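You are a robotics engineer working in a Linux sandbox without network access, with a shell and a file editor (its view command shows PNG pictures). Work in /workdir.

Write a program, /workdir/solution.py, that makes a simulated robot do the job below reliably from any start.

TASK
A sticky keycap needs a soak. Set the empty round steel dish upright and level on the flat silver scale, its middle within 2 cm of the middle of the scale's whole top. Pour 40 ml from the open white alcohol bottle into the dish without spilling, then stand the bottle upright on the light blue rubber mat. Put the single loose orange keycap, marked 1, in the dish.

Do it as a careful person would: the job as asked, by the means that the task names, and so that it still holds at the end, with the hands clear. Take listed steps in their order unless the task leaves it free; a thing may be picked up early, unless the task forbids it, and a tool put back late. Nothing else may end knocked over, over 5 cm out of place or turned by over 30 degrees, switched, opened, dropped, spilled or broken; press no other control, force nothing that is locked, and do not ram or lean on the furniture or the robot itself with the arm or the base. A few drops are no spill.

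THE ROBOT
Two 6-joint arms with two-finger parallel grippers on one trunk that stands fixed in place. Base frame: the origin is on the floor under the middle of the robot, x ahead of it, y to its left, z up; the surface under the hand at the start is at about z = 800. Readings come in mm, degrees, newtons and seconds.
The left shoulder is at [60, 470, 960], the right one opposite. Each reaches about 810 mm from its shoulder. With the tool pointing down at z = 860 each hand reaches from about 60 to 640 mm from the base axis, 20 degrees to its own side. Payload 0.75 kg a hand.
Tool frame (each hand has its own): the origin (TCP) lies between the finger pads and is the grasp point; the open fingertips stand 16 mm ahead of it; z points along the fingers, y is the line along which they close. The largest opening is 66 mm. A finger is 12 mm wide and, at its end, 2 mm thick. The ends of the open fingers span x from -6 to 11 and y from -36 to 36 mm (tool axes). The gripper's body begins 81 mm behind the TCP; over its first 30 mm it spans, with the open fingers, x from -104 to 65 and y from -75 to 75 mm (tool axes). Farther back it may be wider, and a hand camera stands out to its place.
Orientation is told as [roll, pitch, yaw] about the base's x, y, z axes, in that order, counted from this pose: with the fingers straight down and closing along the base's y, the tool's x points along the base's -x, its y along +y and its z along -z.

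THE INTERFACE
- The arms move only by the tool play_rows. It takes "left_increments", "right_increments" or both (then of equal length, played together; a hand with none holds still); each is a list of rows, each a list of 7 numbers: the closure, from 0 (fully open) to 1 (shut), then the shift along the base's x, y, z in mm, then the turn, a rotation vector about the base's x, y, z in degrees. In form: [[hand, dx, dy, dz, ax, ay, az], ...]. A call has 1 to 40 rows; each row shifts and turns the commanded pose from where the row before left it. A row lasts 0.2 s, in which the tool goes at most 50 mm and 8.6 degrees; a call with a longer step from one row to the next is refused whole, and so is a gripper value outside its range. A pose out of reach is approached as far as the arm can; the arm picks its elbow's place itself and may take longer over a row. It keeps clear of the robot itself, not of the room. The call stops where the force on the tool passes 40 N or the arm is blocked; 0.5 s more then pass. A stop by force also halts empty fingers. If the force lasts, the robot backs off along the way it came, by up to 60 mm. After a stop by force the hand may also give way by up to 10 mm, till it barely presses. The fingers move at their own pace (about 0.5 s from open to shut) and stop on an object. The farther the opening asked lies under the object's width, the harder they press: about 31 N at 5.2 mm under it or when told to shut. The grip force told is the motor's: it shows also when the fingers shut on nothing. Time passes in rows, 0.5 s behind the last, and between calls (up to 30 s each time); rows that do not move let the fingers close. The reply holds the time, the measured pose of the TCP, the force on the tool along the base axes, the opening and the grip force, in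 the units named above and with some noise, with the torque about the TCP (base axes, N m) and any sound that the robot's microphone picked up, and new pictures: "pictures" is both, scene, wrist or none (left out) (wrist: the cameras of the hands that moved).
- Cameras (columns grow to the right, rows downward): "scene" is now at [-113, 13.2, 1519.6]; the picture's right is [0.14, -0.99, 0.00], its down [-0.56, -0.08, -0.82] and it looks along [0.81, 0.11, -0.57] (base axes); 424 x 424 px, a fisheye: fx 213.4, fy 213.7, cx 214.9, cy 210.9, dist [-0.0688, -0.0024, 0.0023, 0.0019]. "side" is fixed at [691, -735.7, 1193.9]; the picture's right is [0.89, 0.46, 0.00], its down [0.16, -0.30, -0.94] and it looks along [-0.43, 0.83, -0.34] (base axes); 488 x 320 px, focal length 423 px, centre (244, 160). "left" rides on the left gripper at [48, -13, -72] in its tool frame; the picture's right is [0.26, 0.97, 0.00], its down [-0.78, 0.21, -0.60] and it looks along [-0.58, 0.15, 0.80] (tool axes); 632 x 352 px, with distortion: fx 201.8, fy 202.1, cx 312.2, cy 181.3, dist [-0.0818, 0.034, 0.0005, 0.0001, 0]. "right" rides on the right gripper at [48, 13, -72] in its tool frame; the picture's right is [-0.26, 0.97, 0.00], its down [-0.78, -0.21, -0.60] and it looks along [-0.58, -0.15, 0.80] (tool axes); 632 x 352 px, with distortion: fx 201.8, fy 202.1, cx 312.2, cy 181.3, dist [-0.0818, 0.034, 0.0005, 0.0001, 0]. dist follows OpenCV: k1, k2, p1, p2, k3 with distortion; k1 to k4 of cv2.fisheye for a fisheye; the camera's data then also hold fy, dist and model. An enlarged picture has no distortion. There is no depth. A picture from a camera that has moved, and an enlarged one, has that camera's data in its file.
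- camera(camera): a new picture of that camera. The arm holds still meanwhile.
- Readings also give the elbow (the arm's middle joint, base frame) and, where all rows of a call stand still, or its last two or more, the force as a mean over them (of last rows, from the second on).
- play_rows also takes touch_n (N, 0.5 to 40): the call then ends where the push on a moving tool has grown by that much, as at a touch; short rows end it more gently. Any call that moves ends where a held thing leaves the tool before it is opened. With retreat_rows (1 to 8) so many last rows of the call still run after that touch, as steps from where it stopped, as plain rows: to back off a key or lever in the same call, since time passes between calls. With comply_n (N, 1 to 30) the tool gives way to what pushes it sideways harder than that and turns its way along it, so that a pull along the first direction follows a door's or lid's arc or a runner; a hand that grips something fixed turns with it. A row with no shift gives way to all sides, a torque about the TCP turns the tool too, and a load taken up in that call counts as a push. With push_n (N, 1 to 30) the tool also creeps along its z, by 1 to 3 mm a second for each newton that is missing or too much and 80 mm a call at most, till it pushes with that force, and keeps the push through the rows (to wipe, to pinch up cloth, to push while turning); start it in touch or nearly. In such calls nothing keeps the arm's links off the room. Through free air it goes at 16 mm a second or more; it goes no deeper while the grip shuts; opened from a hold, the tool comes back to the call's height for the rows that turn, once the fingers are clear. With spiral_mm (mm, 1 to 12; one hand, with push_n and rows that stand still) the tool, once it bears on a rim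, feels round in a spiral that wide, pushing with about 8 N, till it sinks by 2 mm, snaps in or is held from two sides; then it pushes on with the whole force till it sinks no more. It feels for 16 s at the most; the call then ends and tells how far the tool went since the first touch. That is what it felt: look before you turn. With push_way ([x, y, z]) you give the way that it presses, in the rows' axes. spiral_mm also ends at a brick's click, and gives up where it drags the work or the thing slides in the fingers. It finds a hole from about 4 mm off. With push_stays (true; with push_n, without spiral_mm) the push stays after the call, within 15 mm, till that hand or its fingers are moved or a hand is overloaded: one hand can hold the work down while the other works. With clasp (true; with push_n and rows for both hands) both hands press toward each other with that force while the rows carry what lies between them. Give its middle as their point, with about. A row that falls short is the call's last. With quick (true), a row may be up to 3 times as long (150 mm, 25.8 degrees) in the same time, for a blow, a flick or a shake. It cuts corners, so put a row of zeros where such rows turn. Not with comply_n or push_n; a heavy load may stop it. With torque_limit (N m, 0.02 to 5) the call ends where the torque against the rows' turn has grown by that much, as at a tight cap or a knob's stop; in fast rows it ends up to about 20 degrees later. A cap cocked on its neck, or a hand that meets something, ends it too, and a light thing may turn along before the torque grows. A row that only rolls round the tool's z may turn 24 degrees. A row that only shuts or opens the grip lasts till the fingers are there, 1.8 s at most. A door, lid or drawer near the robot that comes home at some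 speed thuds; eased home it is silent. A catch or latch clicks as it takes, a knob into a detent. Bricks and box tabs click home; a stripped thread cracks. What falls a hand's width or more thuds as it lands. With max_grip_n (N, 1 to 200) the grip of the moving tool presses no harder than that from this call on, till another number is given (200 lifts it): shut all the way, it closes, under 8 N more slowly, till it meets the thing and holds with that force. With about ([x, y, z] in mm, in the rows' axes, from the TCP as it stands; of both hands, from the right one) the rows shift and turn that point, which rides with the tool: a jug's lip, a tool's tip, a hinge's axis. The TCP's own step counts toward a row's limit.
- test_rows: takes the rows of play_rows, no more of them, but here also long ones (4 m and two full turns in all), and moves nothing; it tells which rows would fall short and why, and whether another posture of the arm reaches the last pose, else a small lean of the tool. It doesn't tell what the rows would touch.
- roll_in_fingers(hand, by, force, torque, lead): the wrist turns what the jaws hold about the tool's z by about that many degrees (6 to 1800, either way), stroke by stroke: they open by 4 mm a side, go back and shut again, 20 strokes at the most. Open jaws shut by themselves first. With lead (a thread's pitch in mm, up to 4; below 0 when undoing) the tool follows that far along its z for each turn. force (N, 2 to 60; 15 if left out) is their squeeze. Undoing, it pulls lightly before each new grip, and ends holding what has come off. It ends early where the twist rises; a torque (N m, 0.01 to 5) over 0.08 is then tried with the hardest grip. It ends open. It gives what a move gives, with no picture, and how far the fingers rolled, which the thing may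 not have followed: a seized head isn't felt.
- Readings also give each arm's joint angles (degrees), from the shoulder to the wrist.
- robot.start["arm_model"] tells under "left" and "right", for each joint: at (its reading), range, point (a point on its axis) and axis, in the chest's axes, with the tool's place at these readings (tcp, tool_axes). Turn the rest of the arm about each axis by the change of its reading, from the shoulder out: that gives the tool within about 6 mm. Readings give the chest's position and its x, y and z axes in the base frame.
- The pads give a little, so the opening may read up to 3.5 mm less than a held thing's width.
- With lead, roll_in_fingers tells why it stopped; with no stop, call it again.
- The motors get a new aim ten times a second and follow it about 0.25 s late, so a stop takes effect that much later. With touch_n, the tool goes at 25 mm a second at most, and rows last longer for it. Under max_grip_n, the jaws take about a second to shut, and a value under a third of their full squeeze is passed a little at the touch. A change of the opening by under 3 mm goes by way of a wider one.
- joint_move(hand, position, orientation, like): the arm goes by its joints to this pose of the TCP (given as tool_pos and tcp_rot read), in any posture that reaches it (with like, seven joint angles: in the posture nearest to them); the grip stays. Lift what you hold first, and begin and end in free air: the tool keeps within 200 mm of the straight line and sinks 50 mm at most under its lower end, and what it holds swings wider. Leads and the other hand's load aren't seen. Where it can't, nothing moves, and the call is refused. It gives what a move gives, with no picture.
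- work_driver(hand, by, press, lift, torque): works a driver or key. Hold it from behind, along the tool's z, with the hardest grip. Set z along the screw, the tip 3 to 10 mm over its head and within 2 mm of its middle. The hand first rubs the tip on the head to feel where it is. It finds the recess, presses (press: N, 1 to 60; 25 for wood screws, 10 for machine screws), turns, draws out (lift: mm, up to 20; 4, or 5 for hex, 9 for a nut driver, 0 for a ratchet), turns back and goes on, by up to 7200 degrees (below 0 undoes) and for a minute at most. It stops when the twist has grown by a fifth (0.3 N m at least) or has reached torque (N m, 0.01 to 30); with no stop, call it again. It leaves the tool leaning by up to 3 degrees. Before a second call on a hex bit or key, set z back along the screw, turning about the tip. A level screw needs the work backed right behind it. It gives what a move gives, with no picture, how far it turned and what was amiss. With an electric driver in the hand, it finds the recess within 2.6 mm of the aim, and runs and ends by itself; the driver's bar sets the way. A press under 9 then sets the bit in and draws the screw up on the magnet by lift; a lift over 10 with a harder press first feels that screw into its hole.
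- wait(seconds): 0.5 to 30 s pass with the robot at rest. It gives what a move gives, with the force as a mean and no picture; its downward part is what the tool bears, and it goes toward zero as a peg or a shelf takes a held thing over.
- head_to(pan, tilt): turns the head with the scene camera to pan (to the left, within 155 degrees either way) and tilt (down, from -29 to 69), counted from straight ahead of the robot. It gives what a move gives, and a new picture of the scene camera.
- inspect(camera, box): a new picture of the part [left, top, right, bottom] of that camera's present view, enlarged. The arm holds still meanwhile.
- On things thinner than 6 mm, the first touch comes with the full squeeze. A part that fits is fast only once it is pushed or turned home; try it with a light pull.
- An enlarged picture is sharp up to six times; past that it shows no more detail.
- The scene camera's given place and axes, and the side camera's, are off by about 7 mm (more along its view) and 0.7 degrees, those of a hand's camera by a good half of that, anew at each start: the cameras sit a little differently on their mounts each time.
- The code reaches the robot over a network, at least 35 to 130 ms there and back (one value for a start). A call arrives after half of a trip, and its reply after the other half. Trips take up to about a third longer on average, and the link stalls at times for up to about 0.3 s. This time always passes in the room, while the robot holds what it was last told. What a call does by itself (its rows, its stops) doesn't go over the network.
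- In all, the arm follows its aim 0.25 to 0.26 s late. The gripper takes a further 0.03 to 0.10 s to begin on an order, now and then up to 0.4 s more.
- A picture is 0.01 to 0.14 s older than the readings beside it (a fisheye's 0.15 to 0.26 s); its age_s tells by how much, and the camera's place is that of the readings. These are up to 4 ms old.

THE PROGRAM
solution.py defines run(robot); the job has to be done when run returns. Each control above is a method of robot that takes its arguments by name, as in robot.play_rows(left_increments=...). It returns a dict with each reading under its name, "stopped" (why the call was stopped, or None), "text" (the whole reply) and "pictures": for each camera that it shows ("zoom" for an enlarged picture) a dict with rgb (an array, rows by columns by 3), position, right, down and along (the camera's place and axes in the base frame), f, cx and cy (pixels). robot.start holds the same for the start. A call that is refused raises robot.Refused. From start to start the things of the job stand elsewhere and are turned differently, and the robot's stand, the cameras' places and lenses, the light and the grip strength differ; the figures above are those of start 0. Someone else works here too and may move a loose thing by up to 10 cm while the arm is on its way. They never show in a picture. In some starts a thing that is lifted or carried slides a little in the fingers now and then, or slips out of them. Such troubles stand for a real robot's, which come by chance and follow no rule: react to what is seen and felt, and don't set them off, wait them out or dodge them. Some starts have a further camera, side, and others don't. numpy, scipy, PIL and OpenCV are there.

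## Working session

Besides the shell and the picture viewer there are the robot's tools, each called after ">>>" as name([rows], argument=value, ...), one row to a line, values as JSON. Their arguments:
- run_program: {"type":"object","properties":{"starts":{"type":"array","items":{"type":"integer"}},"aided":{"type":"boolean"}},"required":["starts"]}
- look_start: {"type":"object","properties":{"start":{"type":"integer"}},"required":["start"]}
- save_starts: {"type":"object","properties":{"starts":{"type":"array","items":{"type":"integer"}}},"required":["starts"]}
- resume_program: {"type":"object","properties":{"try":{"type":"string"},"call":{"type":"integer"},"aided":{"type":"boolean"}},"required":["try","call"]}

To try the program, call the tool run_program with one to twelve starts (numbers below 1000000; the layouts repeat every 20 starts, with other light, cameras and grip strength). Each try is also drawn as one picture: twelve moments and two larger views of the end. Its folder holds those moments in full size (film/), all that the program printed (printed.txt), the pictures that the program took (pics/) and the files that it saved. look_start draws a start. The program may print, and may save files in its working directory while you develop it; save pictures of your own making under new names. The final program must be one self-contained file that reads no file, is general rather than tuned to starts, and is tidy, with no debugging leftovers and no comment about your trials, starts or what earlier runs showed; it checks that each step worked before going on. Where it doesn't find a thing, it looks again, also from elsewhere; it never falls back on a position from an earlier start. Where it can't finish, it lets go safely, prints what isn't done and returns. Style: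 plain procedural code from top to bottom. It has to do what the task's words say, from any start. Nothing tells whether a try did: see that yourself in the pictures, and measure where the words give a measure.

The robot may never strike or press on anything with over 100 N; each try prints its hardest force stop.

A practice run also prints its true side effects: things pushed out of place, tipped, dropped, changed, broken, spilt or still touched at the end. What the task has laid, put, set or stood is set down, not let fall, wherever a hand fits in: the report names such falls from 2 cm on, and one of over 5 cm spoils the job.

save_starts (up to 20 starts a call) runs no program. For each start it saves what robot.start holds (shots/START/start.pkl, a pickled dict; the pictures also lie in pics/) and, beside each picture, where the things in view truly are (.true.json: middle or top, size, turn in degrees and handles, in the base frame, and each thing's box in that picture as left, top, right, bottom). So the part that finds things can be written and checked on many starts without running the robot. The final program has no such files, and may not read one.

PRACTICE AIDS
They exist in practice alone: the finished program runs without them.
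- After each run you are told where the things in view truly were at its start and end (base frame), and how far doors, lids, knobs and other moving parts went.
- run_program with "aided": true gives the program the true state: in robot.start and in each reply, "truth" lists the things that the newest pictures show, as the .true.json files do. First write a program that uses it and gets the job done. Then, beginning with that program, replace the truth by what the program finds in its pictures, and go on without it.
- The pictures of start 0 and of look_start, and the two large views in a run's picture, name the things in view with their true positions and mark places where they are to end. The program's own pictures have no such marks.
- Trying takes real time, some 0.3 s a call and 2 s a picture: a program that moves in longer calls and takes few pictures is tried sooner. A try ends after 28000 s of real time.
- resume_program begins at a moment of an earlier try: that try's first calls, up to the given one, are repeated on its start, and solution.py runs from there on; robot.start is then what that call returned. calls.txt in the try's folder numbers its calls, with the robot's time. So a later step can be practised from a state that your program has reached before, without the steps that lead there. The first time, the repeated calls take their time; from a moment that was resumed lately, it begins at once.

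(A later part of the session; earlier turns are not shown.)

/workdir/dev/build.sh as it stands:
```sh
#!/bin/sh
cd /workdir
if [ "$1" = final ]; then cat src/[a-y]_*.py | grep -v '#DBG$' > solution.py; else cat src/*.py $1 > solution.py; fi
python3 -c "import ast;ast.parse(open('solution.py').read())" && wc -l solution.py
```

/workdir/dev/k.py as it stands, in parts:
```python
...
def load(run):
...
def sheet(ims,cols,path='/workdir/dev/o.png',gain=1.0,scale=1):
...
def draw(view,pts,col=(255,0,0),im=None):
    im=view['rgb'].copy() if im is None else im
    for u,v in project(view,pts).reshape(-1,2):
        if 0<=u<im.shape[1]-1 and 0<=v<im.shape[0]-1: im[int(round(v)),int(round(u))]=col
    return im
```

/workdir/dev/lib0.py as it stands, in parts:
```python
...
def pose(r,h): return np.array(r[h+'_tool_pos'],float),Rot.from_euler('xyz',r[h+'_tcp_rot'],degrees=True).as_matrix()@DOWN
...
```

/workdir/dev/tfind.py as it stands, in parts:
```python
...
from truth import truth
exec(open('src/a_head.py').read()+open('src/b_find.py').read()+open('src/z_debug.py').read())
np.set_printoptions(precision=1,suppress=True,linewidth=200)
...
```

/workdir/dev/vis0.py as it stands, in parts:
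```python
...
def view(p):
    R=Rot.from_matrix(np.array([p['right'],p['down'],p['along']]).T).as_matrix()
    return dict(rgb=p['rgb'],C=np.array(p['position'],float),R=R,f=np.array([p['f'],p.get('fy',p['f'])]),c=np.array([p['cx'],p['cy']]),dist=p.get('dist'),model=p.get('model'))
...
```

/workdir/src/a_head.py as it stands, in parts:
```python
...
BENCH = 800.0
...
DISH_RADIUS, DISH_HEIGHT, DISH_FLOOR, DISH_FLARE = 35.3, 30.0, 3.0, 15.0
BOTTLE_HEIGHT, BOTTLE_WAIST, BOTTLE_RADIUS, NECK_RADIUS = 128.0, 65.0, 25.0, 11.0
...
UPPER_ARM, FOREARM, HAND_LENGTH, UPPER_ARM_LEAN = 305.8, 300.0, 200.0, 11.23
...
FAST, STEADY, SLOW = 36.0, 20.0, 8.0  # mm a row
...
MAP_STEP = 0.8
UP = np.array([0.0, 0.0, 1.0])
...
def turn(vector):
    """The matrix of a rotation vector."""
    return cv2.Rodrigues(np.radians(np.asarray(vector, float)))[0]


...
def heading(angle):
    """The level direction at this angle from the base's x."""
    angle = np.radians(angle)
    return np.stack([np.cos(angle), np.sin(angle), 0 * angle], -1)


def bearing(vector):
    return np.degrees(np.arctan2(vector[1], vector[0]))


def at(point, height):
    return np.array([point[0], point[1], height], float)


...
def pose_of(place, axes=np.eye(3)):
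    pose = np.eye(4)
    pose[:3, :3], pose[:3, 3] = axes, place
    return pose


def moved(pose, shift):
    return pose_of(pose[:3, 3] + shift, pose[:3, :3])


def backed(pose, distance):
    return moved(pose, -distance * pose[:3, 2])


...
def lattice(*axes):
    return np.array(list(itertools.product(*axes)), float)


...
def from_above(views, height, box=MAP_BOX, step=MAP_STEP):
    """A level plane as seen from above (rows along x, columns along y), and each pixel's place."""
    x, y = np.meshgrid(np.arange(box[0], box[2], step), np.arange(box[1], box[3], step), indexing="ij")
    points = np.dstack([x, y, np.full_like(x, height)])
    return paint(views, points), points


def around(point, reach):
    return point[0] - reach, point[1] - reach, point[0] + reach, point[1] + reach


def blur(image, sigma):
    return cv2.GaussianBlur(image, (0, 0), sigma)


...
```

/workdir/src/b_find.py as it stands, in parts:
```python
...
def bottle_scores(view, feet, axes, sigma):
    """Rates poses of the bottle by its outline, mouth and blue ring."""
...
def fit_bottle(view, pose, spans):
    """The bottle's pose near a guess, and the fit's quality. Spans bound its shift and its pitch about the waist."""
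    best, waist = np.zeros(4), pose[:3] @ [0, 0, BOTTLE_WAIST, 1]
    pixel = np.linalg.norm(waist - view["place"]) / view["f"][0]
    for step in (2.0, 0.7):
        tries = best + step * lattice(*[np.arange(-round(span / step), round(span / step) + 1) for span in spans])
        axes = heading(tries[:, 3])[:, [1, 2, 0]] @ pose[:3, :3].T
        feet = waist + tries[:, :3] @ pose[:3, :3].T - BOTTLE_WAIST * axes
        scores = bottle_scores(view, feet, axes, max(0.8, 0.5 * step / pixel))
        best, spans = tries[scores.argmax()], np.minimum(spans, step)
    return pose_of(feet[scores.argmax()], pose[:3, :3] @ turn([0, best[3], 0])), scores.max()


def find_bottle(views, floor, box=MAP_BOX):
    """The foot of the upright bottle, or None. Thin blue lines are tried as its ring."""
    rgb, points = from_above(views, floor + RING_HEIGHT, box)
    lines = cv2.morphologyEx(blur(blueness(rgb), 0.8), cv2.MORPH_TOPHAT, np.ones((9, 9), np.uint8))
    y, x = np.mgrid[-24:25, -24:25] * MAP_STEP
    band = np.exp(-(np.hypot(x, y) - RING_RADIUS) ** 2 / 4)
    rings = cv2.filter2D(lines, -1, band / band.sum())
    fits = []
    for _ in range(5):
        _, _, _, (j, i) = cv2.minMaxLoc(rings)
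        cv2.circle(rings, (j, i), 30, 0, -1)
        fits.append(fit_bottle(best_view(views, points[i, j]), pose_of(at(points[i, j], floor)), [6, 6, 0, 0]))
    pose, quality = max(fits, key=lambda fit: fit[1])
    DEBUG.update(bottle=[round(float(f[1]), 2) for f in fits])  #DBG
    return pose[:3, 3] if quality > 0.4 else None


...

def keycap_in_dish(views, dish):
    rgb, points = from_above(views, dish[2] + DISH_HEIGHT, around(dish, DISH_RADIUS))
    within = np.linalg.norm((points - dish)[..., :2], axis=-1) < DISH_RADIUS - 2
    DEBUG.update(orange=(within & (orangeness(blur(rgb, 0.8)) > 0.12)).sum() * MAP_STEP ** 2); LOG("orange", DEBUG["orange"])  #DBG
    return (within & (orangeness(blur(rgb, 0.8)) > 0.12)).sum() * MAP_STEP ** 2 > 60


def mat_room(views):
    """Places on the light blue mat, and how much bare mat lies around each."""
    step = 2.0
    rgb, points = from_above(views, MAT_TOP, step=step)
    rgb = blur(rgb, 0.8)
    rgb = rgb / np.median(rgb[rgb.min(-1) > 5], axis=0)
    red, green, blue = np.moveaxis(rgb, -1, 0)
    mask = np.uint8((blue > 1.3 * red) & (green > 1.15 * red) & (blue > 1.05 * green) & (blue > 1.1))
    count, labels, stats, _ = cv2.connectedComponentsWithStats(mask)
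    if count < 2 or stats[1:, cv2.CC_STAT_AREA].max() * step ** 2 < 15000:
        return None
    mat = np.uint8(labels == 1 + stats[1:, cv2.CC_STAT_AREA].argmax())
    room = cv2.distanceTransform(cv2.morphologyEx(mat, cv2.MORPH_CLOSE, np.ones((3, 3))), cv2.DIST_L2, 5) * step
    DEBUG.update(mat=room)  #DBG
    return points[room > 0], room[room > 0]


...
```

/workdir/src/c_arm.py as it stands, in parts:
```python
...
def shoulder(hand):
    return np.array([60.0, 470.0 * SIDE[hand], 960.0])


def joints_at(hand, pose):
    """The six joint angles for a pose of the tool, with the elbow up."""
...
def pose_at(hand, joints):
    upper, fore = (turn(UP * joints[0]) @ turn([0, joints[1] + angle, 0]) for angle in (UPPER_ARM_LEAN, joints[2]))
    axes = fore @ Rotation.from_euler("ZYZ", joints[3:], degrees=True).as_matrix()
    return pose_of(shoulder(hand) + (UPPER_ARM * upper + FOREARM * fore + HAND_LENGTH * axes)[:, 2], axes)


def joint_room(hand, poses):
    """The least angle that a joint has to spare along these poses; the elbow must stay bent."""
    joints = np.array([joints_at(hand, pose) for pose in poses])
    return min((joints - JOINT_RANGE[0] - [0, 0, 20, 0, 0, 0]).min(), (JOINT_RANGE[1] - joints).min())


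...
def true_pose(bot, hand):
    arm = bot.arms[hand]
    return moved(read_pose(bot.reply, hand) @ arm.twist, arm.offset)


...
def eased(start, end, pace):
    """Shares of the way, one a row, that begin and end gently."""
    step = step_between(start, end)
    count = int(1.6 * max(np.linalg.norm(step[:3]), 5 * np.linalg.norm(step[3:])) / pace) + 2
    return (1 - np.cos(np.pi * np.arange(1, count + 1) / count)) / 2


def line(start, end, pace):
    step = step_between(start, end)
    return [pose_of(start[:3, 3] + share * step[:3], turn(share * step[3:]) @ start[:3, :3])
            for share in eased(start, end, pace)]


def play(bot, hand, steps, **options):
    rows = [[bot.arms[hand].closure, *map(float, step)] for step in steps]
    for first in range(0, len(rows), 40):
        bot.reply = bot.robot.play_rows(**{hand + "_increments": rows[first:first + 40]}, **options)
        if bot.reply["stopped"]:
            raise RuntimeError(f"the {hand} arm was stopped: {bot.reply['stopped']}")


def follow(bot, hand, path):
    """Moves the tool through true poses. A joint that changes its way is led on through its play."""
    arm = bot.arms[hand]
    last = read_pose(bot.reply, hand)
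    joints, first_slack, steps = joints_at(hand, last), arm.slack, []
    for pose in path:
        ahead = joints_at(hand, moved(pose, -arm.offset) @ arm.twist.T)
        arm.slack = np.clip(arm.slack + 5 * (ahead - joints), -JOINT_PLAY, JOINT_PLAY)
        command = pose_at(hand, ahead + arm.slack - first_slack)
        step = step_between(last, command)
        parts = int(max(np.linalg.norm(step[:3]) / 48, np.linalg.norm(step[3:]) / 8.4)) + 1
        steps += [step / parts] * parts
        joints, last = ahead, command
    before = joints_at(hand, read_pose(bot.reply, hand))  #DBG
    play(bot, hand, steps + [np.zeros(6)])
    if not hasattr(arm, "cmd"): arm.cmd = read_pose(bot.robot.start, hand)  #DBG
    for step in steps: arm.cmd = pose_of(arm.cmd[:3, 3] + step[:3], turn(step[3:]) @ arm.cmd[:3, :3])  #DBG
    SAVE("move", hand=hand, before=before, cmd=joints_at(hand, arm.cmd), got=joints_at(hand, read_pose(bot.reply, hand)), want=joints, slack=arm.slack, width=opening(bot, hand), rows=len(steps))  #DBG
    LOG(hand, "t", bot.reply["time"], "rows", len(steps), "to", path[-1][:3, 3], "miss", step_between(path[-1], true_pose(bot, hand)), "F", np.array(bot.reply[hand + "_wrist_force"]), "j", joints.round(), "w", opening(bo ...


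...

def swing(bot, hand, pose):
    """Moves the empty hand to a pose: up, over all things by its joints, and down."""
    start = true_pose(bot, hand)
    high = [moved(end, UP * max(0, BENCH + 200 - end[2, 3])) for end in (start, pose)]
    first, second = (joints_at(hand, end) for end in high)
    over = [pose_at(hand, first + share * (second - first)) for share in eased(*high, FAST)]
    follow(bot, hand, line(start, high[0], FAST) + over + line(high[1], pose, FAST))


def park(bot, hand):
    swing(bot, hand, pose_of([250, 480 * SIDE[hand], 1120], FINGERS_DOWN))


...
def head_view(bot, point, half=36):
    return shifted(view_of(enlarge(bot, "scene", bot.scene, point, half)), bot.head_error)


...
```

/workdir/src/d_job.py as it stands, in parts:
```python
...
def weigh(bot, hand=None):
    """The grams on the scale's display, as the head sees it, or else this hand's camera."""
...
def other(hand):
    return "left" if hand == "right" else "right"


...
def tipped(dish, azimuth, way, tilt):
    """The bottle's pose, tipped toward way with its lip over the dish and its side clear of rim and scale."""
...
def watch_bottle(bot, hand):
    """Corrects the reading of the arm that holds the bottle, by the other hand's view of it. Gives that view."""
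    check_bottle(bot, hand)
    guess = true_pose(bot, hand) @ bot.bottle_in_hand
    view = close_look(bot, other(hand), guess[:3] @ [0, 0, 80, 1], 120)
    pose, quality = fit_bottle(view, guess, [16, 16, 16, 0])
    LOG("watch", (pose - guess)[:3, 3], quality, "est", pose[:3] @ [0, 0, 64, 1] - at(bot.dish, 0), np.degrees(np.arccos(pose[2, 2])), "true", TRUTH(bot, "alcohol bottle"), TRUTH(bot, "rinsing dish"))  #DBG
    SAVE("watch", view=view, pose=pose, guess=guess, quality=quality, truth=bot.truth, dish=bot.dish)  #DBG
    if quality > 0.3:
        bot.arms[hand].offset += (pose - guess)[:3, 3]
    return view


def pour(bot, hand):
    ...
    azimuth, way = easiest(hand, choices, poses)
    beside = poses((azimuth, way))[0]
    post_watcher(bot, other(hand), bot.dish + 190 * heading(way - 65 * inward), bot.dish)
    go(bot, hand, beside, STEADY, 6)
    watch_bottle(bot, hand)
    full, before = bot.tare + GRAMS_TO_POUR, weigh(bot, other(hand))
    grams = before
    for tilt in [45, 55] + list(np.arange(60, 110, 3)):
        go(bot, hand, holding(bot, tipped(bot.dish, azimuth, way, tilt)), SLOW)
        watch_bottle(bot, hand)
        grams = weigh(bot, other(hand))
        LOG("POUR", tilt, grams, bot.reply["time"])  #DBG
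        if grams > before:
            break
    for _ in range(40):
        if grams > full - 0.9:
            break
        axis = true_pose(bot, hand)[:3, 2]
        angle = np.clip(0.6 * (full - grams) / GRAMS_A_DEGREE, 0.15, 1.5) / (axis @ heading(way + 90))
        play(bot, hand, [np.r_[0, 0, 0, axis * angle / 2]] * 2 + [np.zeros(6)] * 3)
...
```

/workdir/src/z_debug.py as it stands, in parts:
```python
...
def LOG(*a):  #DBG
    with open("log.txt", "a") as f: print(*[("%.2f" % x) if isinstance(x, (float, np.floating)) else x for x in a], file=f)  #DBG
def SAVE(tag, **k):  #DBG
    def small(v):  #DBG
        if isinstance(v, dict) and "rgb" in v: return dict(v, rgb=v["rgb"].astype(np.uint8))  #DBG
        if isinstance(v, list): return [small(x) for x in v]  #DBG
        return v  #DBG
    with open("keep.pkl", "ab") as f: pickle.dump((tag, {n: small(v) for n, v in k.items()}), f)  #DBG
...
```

```bash
cd /workdir && f=$(ls -d runs/* | tail -1)/log.txt; grep -n -B3 -A1 "left_tool_pos" $f | cut -c1-420 | head -20; grep '^watch' $f | head -5 | cut -c1-150; python3 - <<'E'
exec(open('/workdir/dev/k.py').read())
K=load('013')
V=[k for k in K if k.tag=='views']
W=[k for k in K if k.tag=='watch']
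def bpts(pose): return np.array([UP*h+r*heading(np.arange(0,360,3.)) for h,r in [(0,25),(88,25),(111,12.8),(128,11)]])@pose[:3,:3].T+pose[:3,3]
ims=[cv2.resize(draw(w.view,bpts(w.pose)),(352,352)) for w in (W[0],W[1],W[2],W[10],W[-2])]
ims+=[cv2.resize(from_above(v.views,BENCH,(200,-250,700,250),1.0)[0][::-1,::-1],(352,352)) for v in V[2:4]]
ims+=[cv2.resize(from_above(V[-1].views,848,around([351,60],50),0.3)[0][::-1,::-1],(352,352))]
print(W[0].view['rgb'].shape)
sheet(ims,4)
E
```

```text
169-right fingers 28 28.20 0.00
170-right t 264.10 rows 8 to [344.8  48.5 931.1] miss [ -0.8   0.1 -13.4  -1.4   0.9   0. ] F [-1.7 -1.7 -8.5] j [61. 48. 40.  2. 82. -1.] w 28.20 
171-right t 265.40 rows 33 to [ 250. -480. 1120.] miss [  95.1  531.5 -141.8    5.2   -9.    60.9] F [ -5.3 -11.7   0.3] j [ -3. -31. 107.   2. 104.  -3.] w 28.20 time: 265.4
172:left_tool_pos: [245.8, 491.3, 1125.1]
173-left_tcp_rot: [0.1, -1.1, 3.7]
watch [ 5.4 -5.8 -0.9] 0.72 est [ 73.7 -64.9 920.4] 1.98 true ([423.0, 11.0, 920.0], 2, [855.0, 985.0]) ([349.0, 70.0, 833.0], 0, [818.0, 849.0])
watch [-1.4 -7.6  2.3] 0.75 est [ 44.6 -43.9 896.2] 46.44 true ([396.0, 41.0, 897.0], 47, [832.0, 963.0]) ([349.0, 70.0, 833.0], 0, [818.0, 849.0])
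watch [ 1.2 15.3  2.5] 0.78 est [ 50.1 -24.8 888.9] 55.56 true ([401.0, 46.0, 888.0], 55, [828.0, 948.0]) ([349.0, 70.0, 833.0], 0, [818.0, 849.0])
watch [-0.4  2.7  0.3] 0.76 est [ 49.  -38.  876.7] 60.27 true ([400.0, 31.0, 875.0], 60, [818.0, 932.0]) ([349.0, 70.0, 833.0], 0, [818.0, 849.0])
watch [-0.5  2.7  0.2] 0.74 est [ 51.5 -38.8 881.8] 62.67 true ([402.0, 27.0, 880.0], 63, [825.0, 935.0]) ([349.0, 70.0, 833.0], 0, [818.0, 849.0])
(351, 632, 3)
```

View /workdir/dev/o.png

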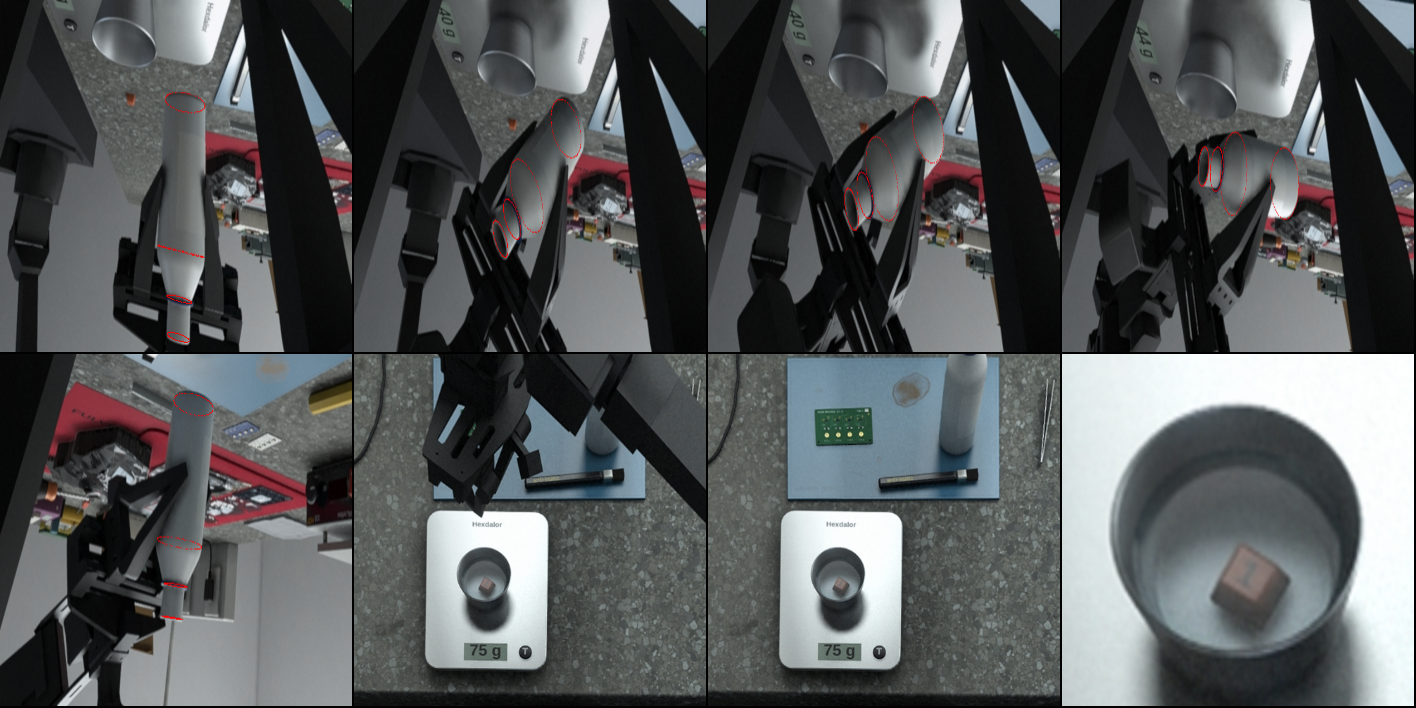

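```bash
cd /workdir && d=$(ls -d runs/* | tail -1); ls $d | head; grep -n -i -E "short|reach" $d/calls.txt | head -5 | cut -c1-600; grep -n " 26[45]\.[0-9]" $d/calls.txt | cut -c1-700; python3 - <<'E'
exec(open('/workdir/dev/k.py').read())
K=load('013')
M=[k for k in K if k.tag=='move']
for m in M[:62]:
    print(m.hand[0],m.rows,'w%2d'%m.width,'q',m.got[:3].round(),'dq',(m.got-m.before).round(1),'cmd-got',(m.cmd-m.got).round(1))
E
```

```text
calls.txt
film
film.png
keep.pkl
log.txt
pics
printed.txt
solution.py
188:188 264.1 s play_rows
189:189 265.4 s play_rows
190:190 265.4 s inspect
191:191 265.5 s inspect
192:192 265.6 s inspect
193:193 265.7 s inspect
194:194 265.8 s inspect
195:195 265.8 s inspect
196:196 265.9 s inspect
l 16 w66 q [  4. -30. 106.] dq [ 41.8 -27.6  19.7  -0.4   6.7  41.5] cmd-got [-0.6 -0.8  0.8  0.4  0.  -0.4]
r 24 w66 q [ -4. -30. 105.] dq [-57.4 -53.6  42.8   1.1   9.7 -57.1] cmd-got [ 1.  -1.1  2.2 -1.  -1.   0.7]
l 20 w26 q [-43. -27. 146.] dq [-46.9   3.3  39.8   2.3 -57.  -95.4] cmd-got [ 1.1  1.7  0.2 -1.4 -1.2  1.7]
l 6 w26 q [-39. -17. 152.] dq [  3.8  10.5   5.5  -3.3 -17.2   1.8] cmd-got [ 0.9  1.9  0.2 -2.4 -1.5  2.9]
l 4 w26 q [-40.  -7. 153.] dq [ -0.8   9.4   0.9  -0.3 -10.2  -0.2] cmd-got [ 0.6  1.7  0.2 -3.9 -1.7  4.5]
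l 9 w 3 q [-40. -16. 151.] dq [ 0.  -8.9 -2.2  0.4 11.1 -0.5] cmd-got [ 0.5  0.2 -0.8 -1.7 -0.5  2.2]
l 20 w 3 q [-54.  21. 104.] dq [-14.   36.8 -46.3   1.4  10.1  -2.4] cmd-got [ 0.3  0.7 -1.1 -1.3  0.2  1.7]
l 2 w 3 q [-54.  21. 103.] dq [-0.2 -0.2 -0.8  0.1  1.3  0.1] cmd-got [ 0.3 -1.4 -0.6 -1.4 -0.4  1.5]
l 3 w 3 q [-54.  20. 105.] dq [ 0.5 -0.   1.2 -0.2 -2.2  0.6] cmd-got [ 0.6  0.3 -0.3 -1.8 -0.3  1.8]
l 4 w 3 q [-54.  21. 105.] dq [ 0.2  1.   0.5 -0.3 -1.7  0. ] cmd-got [ 0.5  0.8 -0.5 -1.8 -0.2  1.7]
l 9 w19 q [-53.  10. 105.] dq [  0.2 -11.6  -0.5   0.3  12.4  -0.1] cmd-got [ 0.4 -1.2 -0.9 -1.   0.1  1. ]
l 26 w19 q [  8. -29. 103.] dq [ 61.  -38.5  -2.1  -2.2  56.8  95.1] cmd-got [-0.6 -0.9  1.1  0.7 -0.2 -0.2]
r 29 w66 q [ 24.   9. 122.] dq [  28.    40.1   17.2   74.8  -56.3 -112.5] cmd-got [ 0.7  0.6  1.   1.6 -2.3 -1.8]
r 3 w66 q [ 24.  10. 120.] dq [ 0.7  0.8 -2.1  2.3 -0.5 -0.8] cmd-got [ 0.8  0.4  0.1  1.6 -2.5 -1.6]
r 6 w66 q [ 30.  19. 116.] dq [ 5.9  8.3 -4.3  8.  -4.7 -5.4] cmd-got [ 0.7  0.9 -0.   2.6 -1.6 -2.8]
r 7 w66 q [ 37.  29. 108.] dq [ 6.4 10.5 -7.6  8.3 -3.6 -5. ] cmd-got [ 0.6  0.5 -0.2  2.1 -1.7 -1.8]
r 2 w66 q [ 37.  29. 108.] dq [ 0.1  0.  -0.2 -1.1 -0.4  1.8] cmd-got [ 0.6 -1.3  0.4  2.4 -1.6 -2.6]
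r 2 w66 q [ 37.  29. 108.] dq [ 0.1 -0.1  0.2  1.2 -0.1 -1.6] cmd-got [ 0.3 -1.7  0.6  1.8 -1.3 -1.9]
r 2 w66 q [ 37.  29. 108.] dq [-0.1 -0.2 -0.  -0.8  0.1  0.8] cmd-got [ 0.2 -1.8  0.6  1.7 -1.2 -1.8]
r 13 w46 q [ 37.  22. 106.] dq [ -0.   -7.   -1.9 -11.2  -0.1  14.6] cmd-got [ 0.5 -2.  -0.   1.3 -1.5 -1.3]
l 33 w65 q [-23.  12. 107.] dq [-31.   41.4   4.5 -20.5 -46.4  85.3] cmd-got [-0.6  0.   1.   0.1 -2.2 -0.5]
r 8 w46 q [40. 35. 83.] dq [  3.4  13.9 -22.8  -8.2   4.   11.1] cmd-got [ 0.5 -0.1  0.2  1.  -1.7 -1.3]
r 48 w45 q [57. 34. 82.] dq [ 17.4  -1.7  -1.4 -81.6 -19.1  54.6] cmd-got [ 0.9  0.3  0.2 -5.7 -1.7  5.6]
r 10 w45 q [59. 36. 81.] dq [  2.2   2.   -0.4 -18.8  -0.5  12.5] cmd-got [ 0.8  0.3  0.1 -6.8 -1.   6.9]
r 6 w45 q [60. 35. 86.] dq [  0.3  -0.6   4.5 -11.7  -1.6   8.3] cmd-got [ 0.8 -2.1  0.8 -7.6 -0.7  7.8]
r 4 w45 q [60. 35. 86.] dq [ 0.3 -0.6  0.5 -5.1  1.1  3. ] cmd-got [ 0.7 -2.   0.8 -7.6 -0.5  7.8]
r 5 w45 q [61. 35. 87.] dq [ 0.8  0.   0.3 -6.9  1.7  5.4] cmd-got [ 0.7 -0.3  0.9 -6.7 -0.   6.7]
r 5 w45 q [62. 35. 87.] dq [ 0.6 -0.   0.6 -4.4  2.   2.4] cmd-got [ 0.7  0.6  0.6 -6.7  0.1  6.8]
r 5 w45 q [62. 36. 86.] dq [ 0.9  1.4 -1.  -3.8  1.9  2.1] cmd-got [ 0.7  0.8 -0.3 -6.1  0.6  6. ]
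r 5 w45 q [63. 36. 86.] dq [ 0.7  0.2  0.2 -3.8  2.3  1.4] cmd-got [ 0.6  0.9  0.4 -5.4  0.4  5.9]
r 4 w45 q [64. 38. 85.] dq [ 1.1  1.4 -1.8 -1.5  2.6  0.5] cmd-got [ 0.5  0.6  0.1 -5.6  0.3  5.4]
r 5 w45 q [65. 38. 86.] dq [ 0.4 -0.   1.1 -4.4  1.1  2.2] cmd-got [ 0.6  0.6  0.2 -4.4  1.   4.5]
r 17 w45 q [57. 33. 87.] dq [ -7.3  -4.9   1.1  48.3 -15.9 -17.1] cmd-got [ 0.3 -2.   0.6 -5.8 -1.4  6. ]
r 21 w45 q [40. 34. 85.] dq [-17.5   0.6  -1.2  93.1  22.3 -61.9] cmd-got [ 0.3 -0.2  0.4  1.3 -1.9 -1.3]
l 22 w65 q [-25.   6. 114.] dq [ -2.5  -6.7   5.9   6.8 -15.9 -42.5] cmd-got [-0.5  0.7  0.2  0.9 -0.9 -1.1]
r 18 w45 q [24. 38. 80.] dq [-15.6   4.   -5.    2.1  -7.9   3.2] cmd-got [ 0.3 -0.1 -0.1  0.6 -2.1 -0.6]
r 8 w45 q [26. 41. 80.] dq [ 1.7  3.4 -0.1  7.  -2.7 -6.9] cmd-got [ 0.5  0.2 -0.2  0.9 -1.6 -0.8]
r 4 w45 q [26. 43. 80.] dq [ 0.3  1.6 -0.   1.6  0.1 -1.6] cmd-got [ 0.6 -0.   0.4  1.6 -1.5 -1.5]
r 2 w45 q [26. 43. 80.] dq [ 0.2 -0.   0.1  0.8 -0.3 -0.9] cmd-got [ 0.4 -1.1  0.4  1.3 -1.4 -1.3]
r 4 w45 q [26. 43. 80.] dq [-0.1  0.7  0.2  2.3  0.4 -2.6] cmd-got [ 0.2  0.2  0.4  1.1 -1.5 -1.2]
r 12 w65 q [ 17.  24. 102.] dq [ -9.3 -19.6  21.5  -2.7   7.6  -3.2] cmd-got [ 0.2 -2.   1.   1.1 -1.6 -1.5]
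r 26 w65 q [  2. -30. 102.] dq [-14.9 -54.3   0.3 -86.7  64.3 112. ] cmd-got [ 0.6 -1.   2.  -1.4 -0.8  0.7]
l 24 w65 q [  6. -31. 106.] dq [ 31.8 -37.7  -8.2  17.4  59.5 -44.1] cmd-got [-0.9 -0.9  1.4  0.8 -0.5 -1. ]
r 29 w39 q [ 45.  11. 108.] dq [ 42.8  41.6   6.2   3.7 -46.1 -45.3] cmd-got [ 0.7  0.9  0.7 -1.5 -1.7  1.1]
r 5 w39 q [ 44.  18. 110.] dq [-0.4  6.4  1.2 -0.3 -5.7 -0.8] cmd-got [ 0.5  0.7  0.9 -1.9 -2.   1.4]
r 4 w39 q [ 44.  21. 111.] dq [-0.3  3.2  1.7  0.  -5.  -0.5] cmd-got [ 0.7  1.   0.8 -2.2 -2.2  2.4]
r 2 w39 q [ 44.  21. 111.] dq [ 0.3  0.2  0.1 -0.3 -0.4  1. ] cmd-got [ 0.8  1.   0.7 -2.1 -2.1  2. ]
r 17 w16 q [ 44.  13. 107.] dq [-0.  -8.  -4.3 -0.3 12.8  0.5] cmd-got [ 0.8 -1.5  0.4 -1.9 -1.6  1.6]
r 22 w16 q [61. 50. 41.] dq [ 16.9  37.4 -65.6  -2.5  17.   45.1] cmd-got [ 0.5  0.5 -0.7 -1.2  0.1  0.7]
r 2 w16 q [61. 51. 42.] dq [-0.2  0.2  0.3  1.9 -0.3 -0.4] cmd-got [ 0.1 -2.4  1.  -1.1 -0.7  0.3]
r 2 w16 q [61. 49. 44.] dq [-0.2 -1.5  1.8  0.  -1.1 -0.2] cmd-got [ 0.1 -2.3  0.3 -1.  -0.1  0.1]
r 7 w16 q [61. 51. 43.] dq [-0.2  1.8 -0.4  0.9 -1.2 -1.4] cmd-got [ 0.2  0.2 -0.2 -1.1 -0.2  0.5]
r 4 w16 q [61. 52. 43.] dq [ 0.   1.  -0.1 -0.  -0.2  0. ] cmd-got [ 0.5  0.7 -1.1 -1.2  0.6  1. ]
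r 7 w16 q [61. 54. 43.] dq [ 0.1  2.7 -0.5  0.  -2.   0.5] cmd-got [ 0.6  1.1 -1.6 -1.3  0.8  0.8]
r 8 w28 q [61. 50. 38.] dq [ 0.1 -4.5 -4.1 -0.  10.3  0.5] cmd-got [ 0.5 -2.5  0.1 -1.2 -0.4  0.6]
r 33 w28 q [61. 56. 14.] dq [  0.1   6.4 -24.1  -0.1  16.2   0.7] cmd-got [-62.6 -87.5  88.1  -0.9   6.9  -1.5]
l 14 w65 q [-27. -17. 116.] dq [-33.3  14.8   9.8  -0.3 -22.9  -4.5] cmd-got [-0.7  1.   0.5  0.7 -0.7 -0.9]
l 14 w65 q [  6. -32. 108.] dq [ 33.  -14.9  -8.    0.1  22.    4.3] cmd-got [-0.6 -0.9  0.3  0.6 -0.1 -0.5]
l 18 w65 q [-23.  10.  87.] dq [-29.3  41.4 -20.8  -0.1 -19.   -4.8] cmd-got [-0.6  0.4 -0.6  0.6 -0.3 -0.7]
l 18 w65 q [  6. -32. 107.] dq [ 29.1 -41.7  19.5   0.1  19.4   4.7] cmd-got [-0.6 -0.7  1.1  0.5 -0.2 -0.5]
l 23 w65 q [-47.  17.  75.] dq [-52.9  49.  -32.1   1.1 -15.3  -7.2] cmd-got [-2.9  2.2 -0.6 -0.7 -0.5  1.1]
l 22 w65 q [  3. -34. 111.] dq [ 49.2 -51.2  35.8  -2.3  15.6   7.3] cmd-got [-0.7 -0.6  1.1  0.4 -0.5 -0.8]
```

```bash
cd /workdir && python3 - <<'E'
s=open('src/b_find.py').read()
a=s.index('    best, waist = np.zeros(4)'); b=s.index('def find_bottle')
s=s[:a]+'''    leads, waist = np.zeros((1, 4)), pose[:3] @ [0, 0, BOTTLE_WAIST, 1]
    pixel = np.linalg.norm(waist - view["place"]) / view["f"][0]
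    for step in (2.0, 1.0, 0.5):
        steps = lattice(*[np.arange(-round(span / step), round(span / step) + 1) for span in spans])
        tries = np.unique((leads[:, None] + step * steps).reshape(-1, 4), axis=0)
        axes = heading(tries[:, 3])[:, [1, 2, 0]] @ pose[:3, :3].T
        feet = waist + tries[:, :3] @ pose[:3, :3].T - BOTTLE_WAIST * axes
        scores = bottle_scores(view, feet, axes, max(0.8, 0.5 * step / pixel))
        leads, spans = tries[np.argsort(-scores)[:25]], np.minimum(spans, step / 2)
    return pose_of(feet[scores.argmax()], pose[:3, :3] @ turn([0, leads[0, 3], 0])), scores.max()


'''+s[b:]
a=s.index('def keycap_in_dish'); b=s.index('def mat_room')
s=s[:a]+'''def keycap_in_dish(views, dish):
    """Whether a reddish patch lies within the rim; the liquid dulls the keycap's orange."""
    rgb, points = from_above(views, dish[2] + DISH_HEIGHT, around(dish, DISH_RADIUS))
    red, green, _ = blur(rgb, 1.0)[np.linalg.norm((points - dish)[..., :2], axis=-1) < DISH_RADIUS - 2].T
    redness = (red - green) / (red + green + 20)
    LOG("redness", [int((redness > np.median(redness) + t).sum() * MAP_STEP ** 2) for t in (0.03, 0.06, 0.1)])  #DBG
    return (redness > np.median(redness) + 0.06).sum() * MAP_STEP ** 2 > 60


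'''+s[b:]
open('src/b_find.py','w').write(s)

s=open('src/c_arm.py').read()
a=s.index('def swing'); b=s.index('def park')
s=s[:a]+'''def raised(hand, pose):
    """The pose lifted above all things, and drawn toward the shoulder as far as the arm's length asks."""
    pose = moved(pose, UP * max(0, BENCH + 200 - pose[2, 3]))
    reach = backed(pose, HAND_LENGTH)[:3, 3] - shoulder(hand)
    excess = np.hypot(reach[0], reach[1]) - np.sqrt(max(0, 570 ** 2 - reach[2] ** 2))
    return moved(pose, -max(0, excess) * heading(bearing(reach)))


def swing(bot, hand, pose):
    """Moves the empty hand to a pose: up, over all things by its joints, and down."""
    start = true_pose(bot, hand)
    high = [raised(hand, end) for end in (start, pose)]
    first, second = (joints_at(hand, end) for end in high)
    over = [pose_at(hand, first + share * (second - first)) for share in eased(*high, FAST)]
    LOG("swing lowest", min((p[:3] @ np.array([[0, 0, 16, 1], [0, 75, -80, 1], [0, -75, -80, 1], [65, 0, -72, 1], [-104, 0, -88, 1]]).T)[2].min() for p in over), "room", joint_room(hand, line(start, high[0], FAST) + line(high[1], pose, FAST)))  #DBG
    follow(bot, hand, line(start, high[0], FAST) + over + line(high[1], pose, FAST))


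'''+s[b:]
s=s.replace('''bot.reply["text"][:300] if "short" in bot.reply["text"] else "")  #DBG
''','''repr(bot.reply["text"][-400:]) if "short" in bot.reply["text"] else "")  #DBG
    if np.linalg.norm(true_pose(bot, hand)[:3, 3] - path[-1][:3, 3]) > 45:
        raise RuntimeError(f"the {hand} arm fell short")
''')
open('src/c_arm.py','w').write(s)

s=open('src/d_job.py').read()
s=s.replace('''tipped(bot.dish, azimuth, way, tilt)), SLOW)
        watch''','''tipped(bot.dish, azimuth, way, tilt)), STEADY)
        watch''')
s=s.replace('''        grams = weigh(bot, other(hand))
        LOG("FINE", angle,''','''        trace = []  #DBG
        for _ in range(8): trace.append((round(bot.reply["time"], 1), weigh(bot))); play(bot, hand, np.zeros((1, 6)))  #DBG
        LOG("TRACE", [g for _, g in trace], trace[-1][0] - trace[0][0])  #DBG
        grams = weigh(bot, other(hand))
        LOG("FINE", angle,''')
open('src/d_job.py','w').write(s)
E
python3 - <<'E'
exec(open('/workdir/dev/k.py').read())
K=load('013')
for w in [k for k in K if k.tag=='watch']:
    t=time.time(); p,q=fit_bottle(w.view,w.guess,[16,16,16,0]); T={t['name']:t for t in w.truth}
    print((p[:3]@[0,0,64,1]-at(w.dish,0)-(np.array(T['alcohol bottle']['centre'])-[349,70,0])),round(q,2),round(time.time()-t,1),end=' | ')
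E
dev/build.sh
```

```text
[-0.7 -2.5  0.7] 0.72 0.2 | [-1.8 -4.7  0.3] 0.76 0.2 | [-2.1 -0.6  1. ] 0.78 0.2 | [-2.3  0.3  1.4] 0.77 0.2 | [-1.9  0.4  1.5] 0.75 0.2 | [-1.5  4.3  2.3] 0.75 0.2 | [-2.6  1.1  0.7] 0.72 0.2 | [-2.4  0.9  1.3] 0.75 0.2 | [-2.4 -2.7  0.1] 0.75 0.2 | [-1.7  3.1  2. ] 0.72 0.2 | [-1.4  2.6  1.4] 0.72 0.2 | [  2.1 -10.8  -0.3] 0.62 0.2 | [-0.9 -6.2  0. ] 0.63 0.2 | [  2.8 -11.1  -1.9] 0.64 0.2 | 1127 solution.py
```

```bash
cd /workdir && python3 - <<'E'
s=open('src/d_job.py').read()
s=s.replace('''SAVE("watch", view=view,''','''SAVE("watch", head=head_view(bot, guess[:3] @ [0, 0, 70, 1], 32), view=view,''')
open('src/d_job.py','w').write(s)
E
dev/build.sh; cat > dev/sum.sh <<'E'
#!/bin/sh
# usage: sum.sh RUN pattern
for d in /workdir/runs/$1*; do echo "== $d"; grep -E "$2" $d/log.txt | cut -c1-${3:-170}; done
E
chmod +x dev/sum.sh
```

```text
1127 solution.py
```

>>> run_program(starts=[41,42,43,44,59], aided=true)

```text
start 41: the program ran to its end; ended at 363 s after 342 calls; force stops 0; side effects: none; picture: runs/014_start41/film.png
truly, at the start (base frame, mm): rinsing dish middle [251.0, 324.0, 815.0], turned 137.0 degrees; parts scale pan top [368.0, 120.0, 818.0], turned -90.0 degrees; alcohol bottle middle [260.0, -81.0, 864.0], turned -117.0 degrees; silicone mat middle [589.0, 18.0, 801.0], turned 88.0 degrees; number keycap middle [330.0, -150.0, 804.0], turned -90.0 degrees; dish top [251.0, 324.0, 804.0], turned 137.0 degrees; parts scale tare button middle [264.0, 65.0, 819.0], slid to -0.0 (shut 0.0, open 2.0); parts scale middle [350.0, 120.0, 809.0], turned -90.0 degrees; green row board middle [585.0, -52.0, 805.0], turned 90.0 degrees; pair of tweezers middle [600.0, -162.0, 804.0], turned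 -6.0 degrees; leg middle [592.0, -167.0, 804.0], turned to -0.0 degrees (shut 0.0, open 4.0)
truly, at the end (base frame, mm): rinsing dish middle [347.0, 121.0, 833.0], turned 126.0 degrees; parts scale pan top [368.0, 120.0, 818.0], turned -90.0 degrees; alcohol bottle middle [518.0, -21.0, 867.0], turned -151.0 degrees; silicone mat middle [589.0, 18.0, 801.0], turned 88.0 degrees; number keycap middle [347.0, 120.0, 826.0], turned -116.0 degrees; dish top [347.0, 121.0, 822.0], turned 126.0 degrees
truly, parts that move: parts scale tare button slides from 0 (shut) to 2 (open) mm: -0 at the start, -0 to -0 on the way, -0 at the end; leg turns from 0 (shut) to 4 (open) degrees: -0 at the start, -0 to -0 on the way, -0 at the end; solder spool turns from 0 (shut) to 360 (open) degrees: 0 at the start, 0 to 0 on the way, 0 at the end
All is done. 32

start 42: the program ran to its end; ended at 327 s after 277 calls; force stops 0; side effects: none; picture: runs/014_start42/film.png
truly, at the start (base frame, mm): rinsing dish middle [253.0, 344.0, 815.0], turned 18.0 degrees; parts scale pan top [368.0, 70.0, 818.0], turned -90.0 degrees; alcohol bottle middle [268.0, -244.0, 864.0], turned 173.0 degrees; silicone mat middle [590.0, 0.0, 801.0], turned -89.0 degrees; number keycap middle [330.0, -200.0, 804.0], turned -90.0 degrees; dish top [253.0, 344.0, 804.0], turned 18.0 degrees; parts scale tare button middle [264.0, 15.0, 819.0], slid to -0.0 (shut 0.0, open 2.0); parts scale middle [350.0, 70.0, 809.0], turned -90.0 degrees; board brush middle [515.0, -50.0, 807.0], turned -84.0 degrees; green row board middle [590.0, 70.0, 805.0], turned -87.0 degrees; pair of tweezers middle [600.0, -213.0, 804.0], turned -6.0 degrees; leg middle [592.0, -217.0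, 804.0], turned to -0.0 degrees (shut 0.0, open 4.0); solder wire dispenser middle [728.0, 30.0, 807.0], turned 82.0 degrees
truly, at the end (base frame, mm): rinsing dish middle [349.0, 69.0, 833.0], turned 1.0 degrees; parts scale pan top [368.0, 70.0, 818.0], turned -90.0 degrees; alcohol bottle middle [581.0, -96.0, 867.0], turned 156.0 degrees; silicone mat middle [590.0, 0.0, 801.0], turned -89.0 degrees; number keycap middle [349.0, 69.0, 826.0], turned -119.0 degrees; dish top [349.0, 69.0, 822.0], turned 1.0 degrees
truly, parts that move: parts scale tare button slides from 0 (shut) to 2 (open) mm: -0 at the start, -0 to -0 on the way, -0 at the end; leg turns from 0 (shut) to 4 (open) degrees: -0 at the start, -0 to -0 on the way, -0 at the end; solder spool turns from 0 (shut) to 360 (open) degrees: 0 at the start, 0 to 0 on the way, 0 at the end
Trouble: a thing was not where it had been seen
All is done. 31

start 43: the program ran to its end; ended at 275 s after 254 calls; force stops 0; side effects: none; picture: runs/014_start43/film.png
truly, at the start (base frame, mm): rinsing dish middle [324.0, 324.0, 815.0], turned 40.0 degrees; parts scale pan top [368.0, 120.0, 818.0], turned -90.0 degrees; alcohol bottle middle [401.0, -97.0, 864.0], turned 175.0 degrees; silicone mat middle [590.0, 50.0, 801.0], turned -89.0 degrees; number keycap middle [330.0, -150.0, 804.0], turned -90.0 degrees; dish top [324.0, 324.0, 804.0], turned 40.0 degrees; parts scale tare button middle [264.0, 65.0, 819.0], slid to -0.0 (shut 0.0, open 2.0); parts scale middle [350.0, 120.0, 809.0], turned -90.0 degrees; board brush middle [515.0, 0.0, 807.0], turned -84.0 degrees; green row board middle [590.0, 120.0, 805.0], turned -87.0 degrees; pair of tweezers middle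 [600.0, -163.0, 804.0], turned -6.0 degrees; leg middle [592.0, -167.0, 804.0], turned to -0.0 degrees (shut 0.0, open 4.0); iron lead middle [677.0, 332.0, 807.0]
truly, at the end (base frame, mm): rinsing dish middle [348.0, 119.0, 833.0], turned 16.0 degrees; parts scale pan top [368.0, 120.0, 818.0], turned -90.0 degrees; alcohol bottle middle [577.0, -47.0, 867.0], turned 160.0 degrees; silicone mat middle [590.0, 50.0, 801.0], turned -89.0 degrees; number keycap middle [350.0, 117.0, 826.0], turned -122.0 degrees; dish top [348.0, 119.0, 822.0], turned 16.0 degrees
truly, parts that move: parts scale tare button slides from 0 (shut) to 2 (open) mm: -0 at the start, -0 to -0 on the way, -0 at the end; leg turns from 0 (shut) to 4 (open) degrees: -0 at the start, -0 to -0 on the way, -0 at the end; solder spool turns from 0 (shut) to 360 (open) degrees: 0 at the start, 0 to 0 on the way, 0 at the end
All is done. 33

start 44: the program ran to its end; ended at 373 s after 318 calls; force stops 0; side effects: none; picture: runs/014_start44/film.png
truly, at the start (base frame, mm): rinsing dish middle [441.0, 299.0, 815.0], turned -179.0 degrees; parts scale pan top [368.0, 70.0, 818.0], turned -90.0 degrees; alcohol bottle middle [265.0, -223.0, 864.0], turned 150.0 degrees; silicone mat middle [590.0, 0.0, 801.0], turned -89.0 degrees; number keycap middle [330.0, -200.0, 804.0], turned -90.0 degrees; dish top [441.0, 299.0, 804.0], turned -179.0 degrees; parts scale tare button middle [264.0, 15.0, 819.0], slid to -0.0 (shut 0.0, open 2.0); parts scale middle [350.0, 70.0, 809.0], turned -90.0 degrees; board brush middle [515.0, -50.0, 807.0], turned -84.0 degrees; pair of tweezers middle [600.0, -212.0, 804.0], turned -6.0 degrees; leg middle [592.0,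 -217.0, 804.0], turned to -0.0 degrees (shut 0.0, open 4.0); green row board middle [590.0, 70.0, 805.0], turned -87.0 degrees
truly, at the end (base frame, mm): rinsing dish middle [349.0, 70.0, 833.0], turned 151.0 degrees; parts scale pan top [368.0, 70.0, 818.0], turned -90.0 degrees; alcohol bottle middle [565.0, -79.0, 867.0], turned 132.0 degrees; silicone mat middle [590.0, 0.0, 801.0], turned -89.0 degrees; number keycap middle [348.0, 67.0, 826.0], turned -27.0 degrees; dish top [349.0, 70.0, 822.0], turned 151.0 degrees
truly, parts that move: parts scale tare button slides from 0 (shut) to 2 (open) mm: -0 at the start, -0 to -0 on the way, -0 at the end; leg turns from 0 (shut) to 4 (open) degrees: -0 at the start, -0 to -0 on the way, -0 at the end; solder spool turns from 0 (shut) to 360 (open) degrees: 0 at the start, 0 to 0 on the way, 0 at the end
Trouble: a thing was not where it had been seen
Trouble: a thing was not where it had been seen
All is done. 31

start 59: the program ran to its end; ended at 308 s after 309 calls; force stops 0; side effects: none; picture: runs/014_start59/film.png
truly, at the start (base frame, mm): rinsing dish middle [472.0, 392.0, 815.0], turned -164.0 degrees; parts scale pan top [418.0, 120.0, 818.0], turned -90.0 degrees; alcohol bottle middle [291.0, -15.0, 864.0], turned -23.0 degrees; silicone mat middle [640.0, 50.0, 801.0], turned -89.0 degrees; number keycap middle [380.0, -150.0, 804.0], turned -90.0 degrees; dish top [472.0, 392.0, 804.0], turned -164.0 degrees; parts scale tare button middle [314.0, 65.0, 819.0], slid to -0.0 (shut 0.0, open 2.0); parts scale middle [400.0, 120.0, 809.0], turned -90.0 degrees; board brush middle [565.0, 0.0, 807.0], turned -84.0 degrees; pair of tweezers middle [650.0, -163.0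, 804.0], turned -6.0 degrees; leg middle [642.0, -167.0, 804.0], turned to -0.0 degrees (shut 0.0, open 4.0); green row board middle [640.0, 120.0, 805.0], turned -87.0 degrees
truly, at the end (base frame, mm): rinsing dish middle [399.0, 115.0, 833.0], turned 161.0 degrees; parts scale pan top [418.0, 120.0, 818.0], turned -90.0 degrees; alcohol bottle middle [628.0, -52.0, 867.0], turned -56.0 degrees; silicone mat middle [640.0, 50.0, 801.0], turned -89.0 degrees; number keycap middle [400.0, 113.0, 826.0], turned -121.0 degrees; dish top [399.0, 115.0, 822.0], turned 161.0 degrees
truly, parts that move: parts scale tare button slides from 0 (shut) to 2 (open) mm: -0 at the start, -0 to -0 on the way, -0 at the end; leg turns from 0 (shut) to 4 (open) degrees: -0 at the start, -0 to -0 on the way, -0 at the end; solder spool turns from 0 (shut) to 360 (open) degrees: 0 at the start, 0 to 0 on the way, 0 at the end
All is done. 35
```

```bash
cd /workdir; dev/sum.sh 014 'TROUBLE|TRACE|FINE|POURED|spot|redness|time:' 300
```

```text
== /workdir/runs/014_start41
TRACE [47, 48, 50, 51, 52, 53, 54, 55] 5.60
FINE -2.49 82.08 55 154.50
TRACE [55, 56, 57, 58, 58, 59, 59, 59] 5.60
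FINE -2.49 83.43 60 162.50
TRACE [61, 62, 63, 63, 63, 63, 63, 63] 5.60
FINE -2.42 84.58 63 170.50
TRACE [64, 65, 66, 67, 67, 67, 67, 67] 5.70
FINE -1.78 85.67 67 178.60
TRACE [68, 69, 70, 70, 71, 71, 71, 71] 5.60
FINE -0.93 86.18 71 186.60
POURED 31
spot [ 518. -102.  803.] 36.00
spot [518. -38. 803.] 34.00
redness [0, 0, 0]
redness [277, 170, 0]
== /workdir/runs/014_start42
TROUBLE a thing was not where it had been seen
TRACE [53, 55, 57, 57, 58, 58, 59, 59] 6.80
FINE -2.39 82.59 59 197.00
TRACE [61, 64, 65, 66, 67, 67, 68, 68] 6.80
FINE -2.38 84.07 69 206.50
TRACE [69, 69, 70, 70, 70, 71, 71, 71] 6.80
FINE -0.50 84.07 71 216.10
POURED 30
spot [ 582. -106.  803.] 48.00
redness [0, 0, 0]
redness [296, 186, 12]
== /workdir/runs/014_start43
TRACE [53, 55, 57, 58, 59, 59, 59, 60] 5.70
FINE -2.41 82.94 60 156.10
TRACE [62, 64, 65, 66, 66, 66, 67, 67] 5.80
FINE -2.34 84.39 67 164.30
TRACE [69, 70, 71, 71, 72, 72, 73, 73] 5.80
FINE -0.91 84.96 73 172.50
POURED 32
spot [576. -52. 803.] 48.00
redness [0, 0, 0]
redness [293, 179, 2]
== /workdir/runs/014_start44
TROUBLE a thing was not where it had been seen
TROUBLE a thing was not where it had been seen
TRACE [45, 47, 48, 48, 48, 49, 49, 50] 6.60
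FINE -2.39 79.58 50 232.30
TRACE [53, 54, 55, 56, 56, 57, 57, 57] 6.60
FINE -2.39 81.20 57 241.60
TRACE [59, 61, 63, 63, 64, 64, 64, 64] 6.70
FINE -2.39 82.51 65 250.90
TRACE [65, 67, 68, 69, 69, 70, 70, 71] 6.50
FINE -1.31 83.39 71 260.20
POURED 30
spot [ 576. -116.  803.] 48.00
redness [0, 0, 0]
redness [286, 172, 0]
== /workdir/runs/014_start59
TRACE [42, 44, 45, 45, 45, 44, 44, 44] 5.70
FINE -2.39 79.00 44 156.40
TRACE [48, 49, 51, 52, 52, 51, 51, 51] 5.70
FINE -2.40 80.62 51 164.60
TRACE [55, 56, 58, 58, 59, 59, 59, 58] 5.70
FINE -2.39 81.84 58 172.70
TRACE [60, 61, 62, 63, 63, 64, 64, 65] 5.70
FINE -2.40 83.29 66 180.80
TRACE [67, 67, 67, 67, 67, 67, 67, 67] 5.70
FINE -1.11 83.86 67 189.00
TRACE [69, 70, 71, 71, 72, 72, 73, 73] 5.80
FINE -0.91 84.53 73 197.20
POURED 34
spot [624. -56. 803.] 48.00
redness [0, 0, 0]
redness [291, 174, 0]
```

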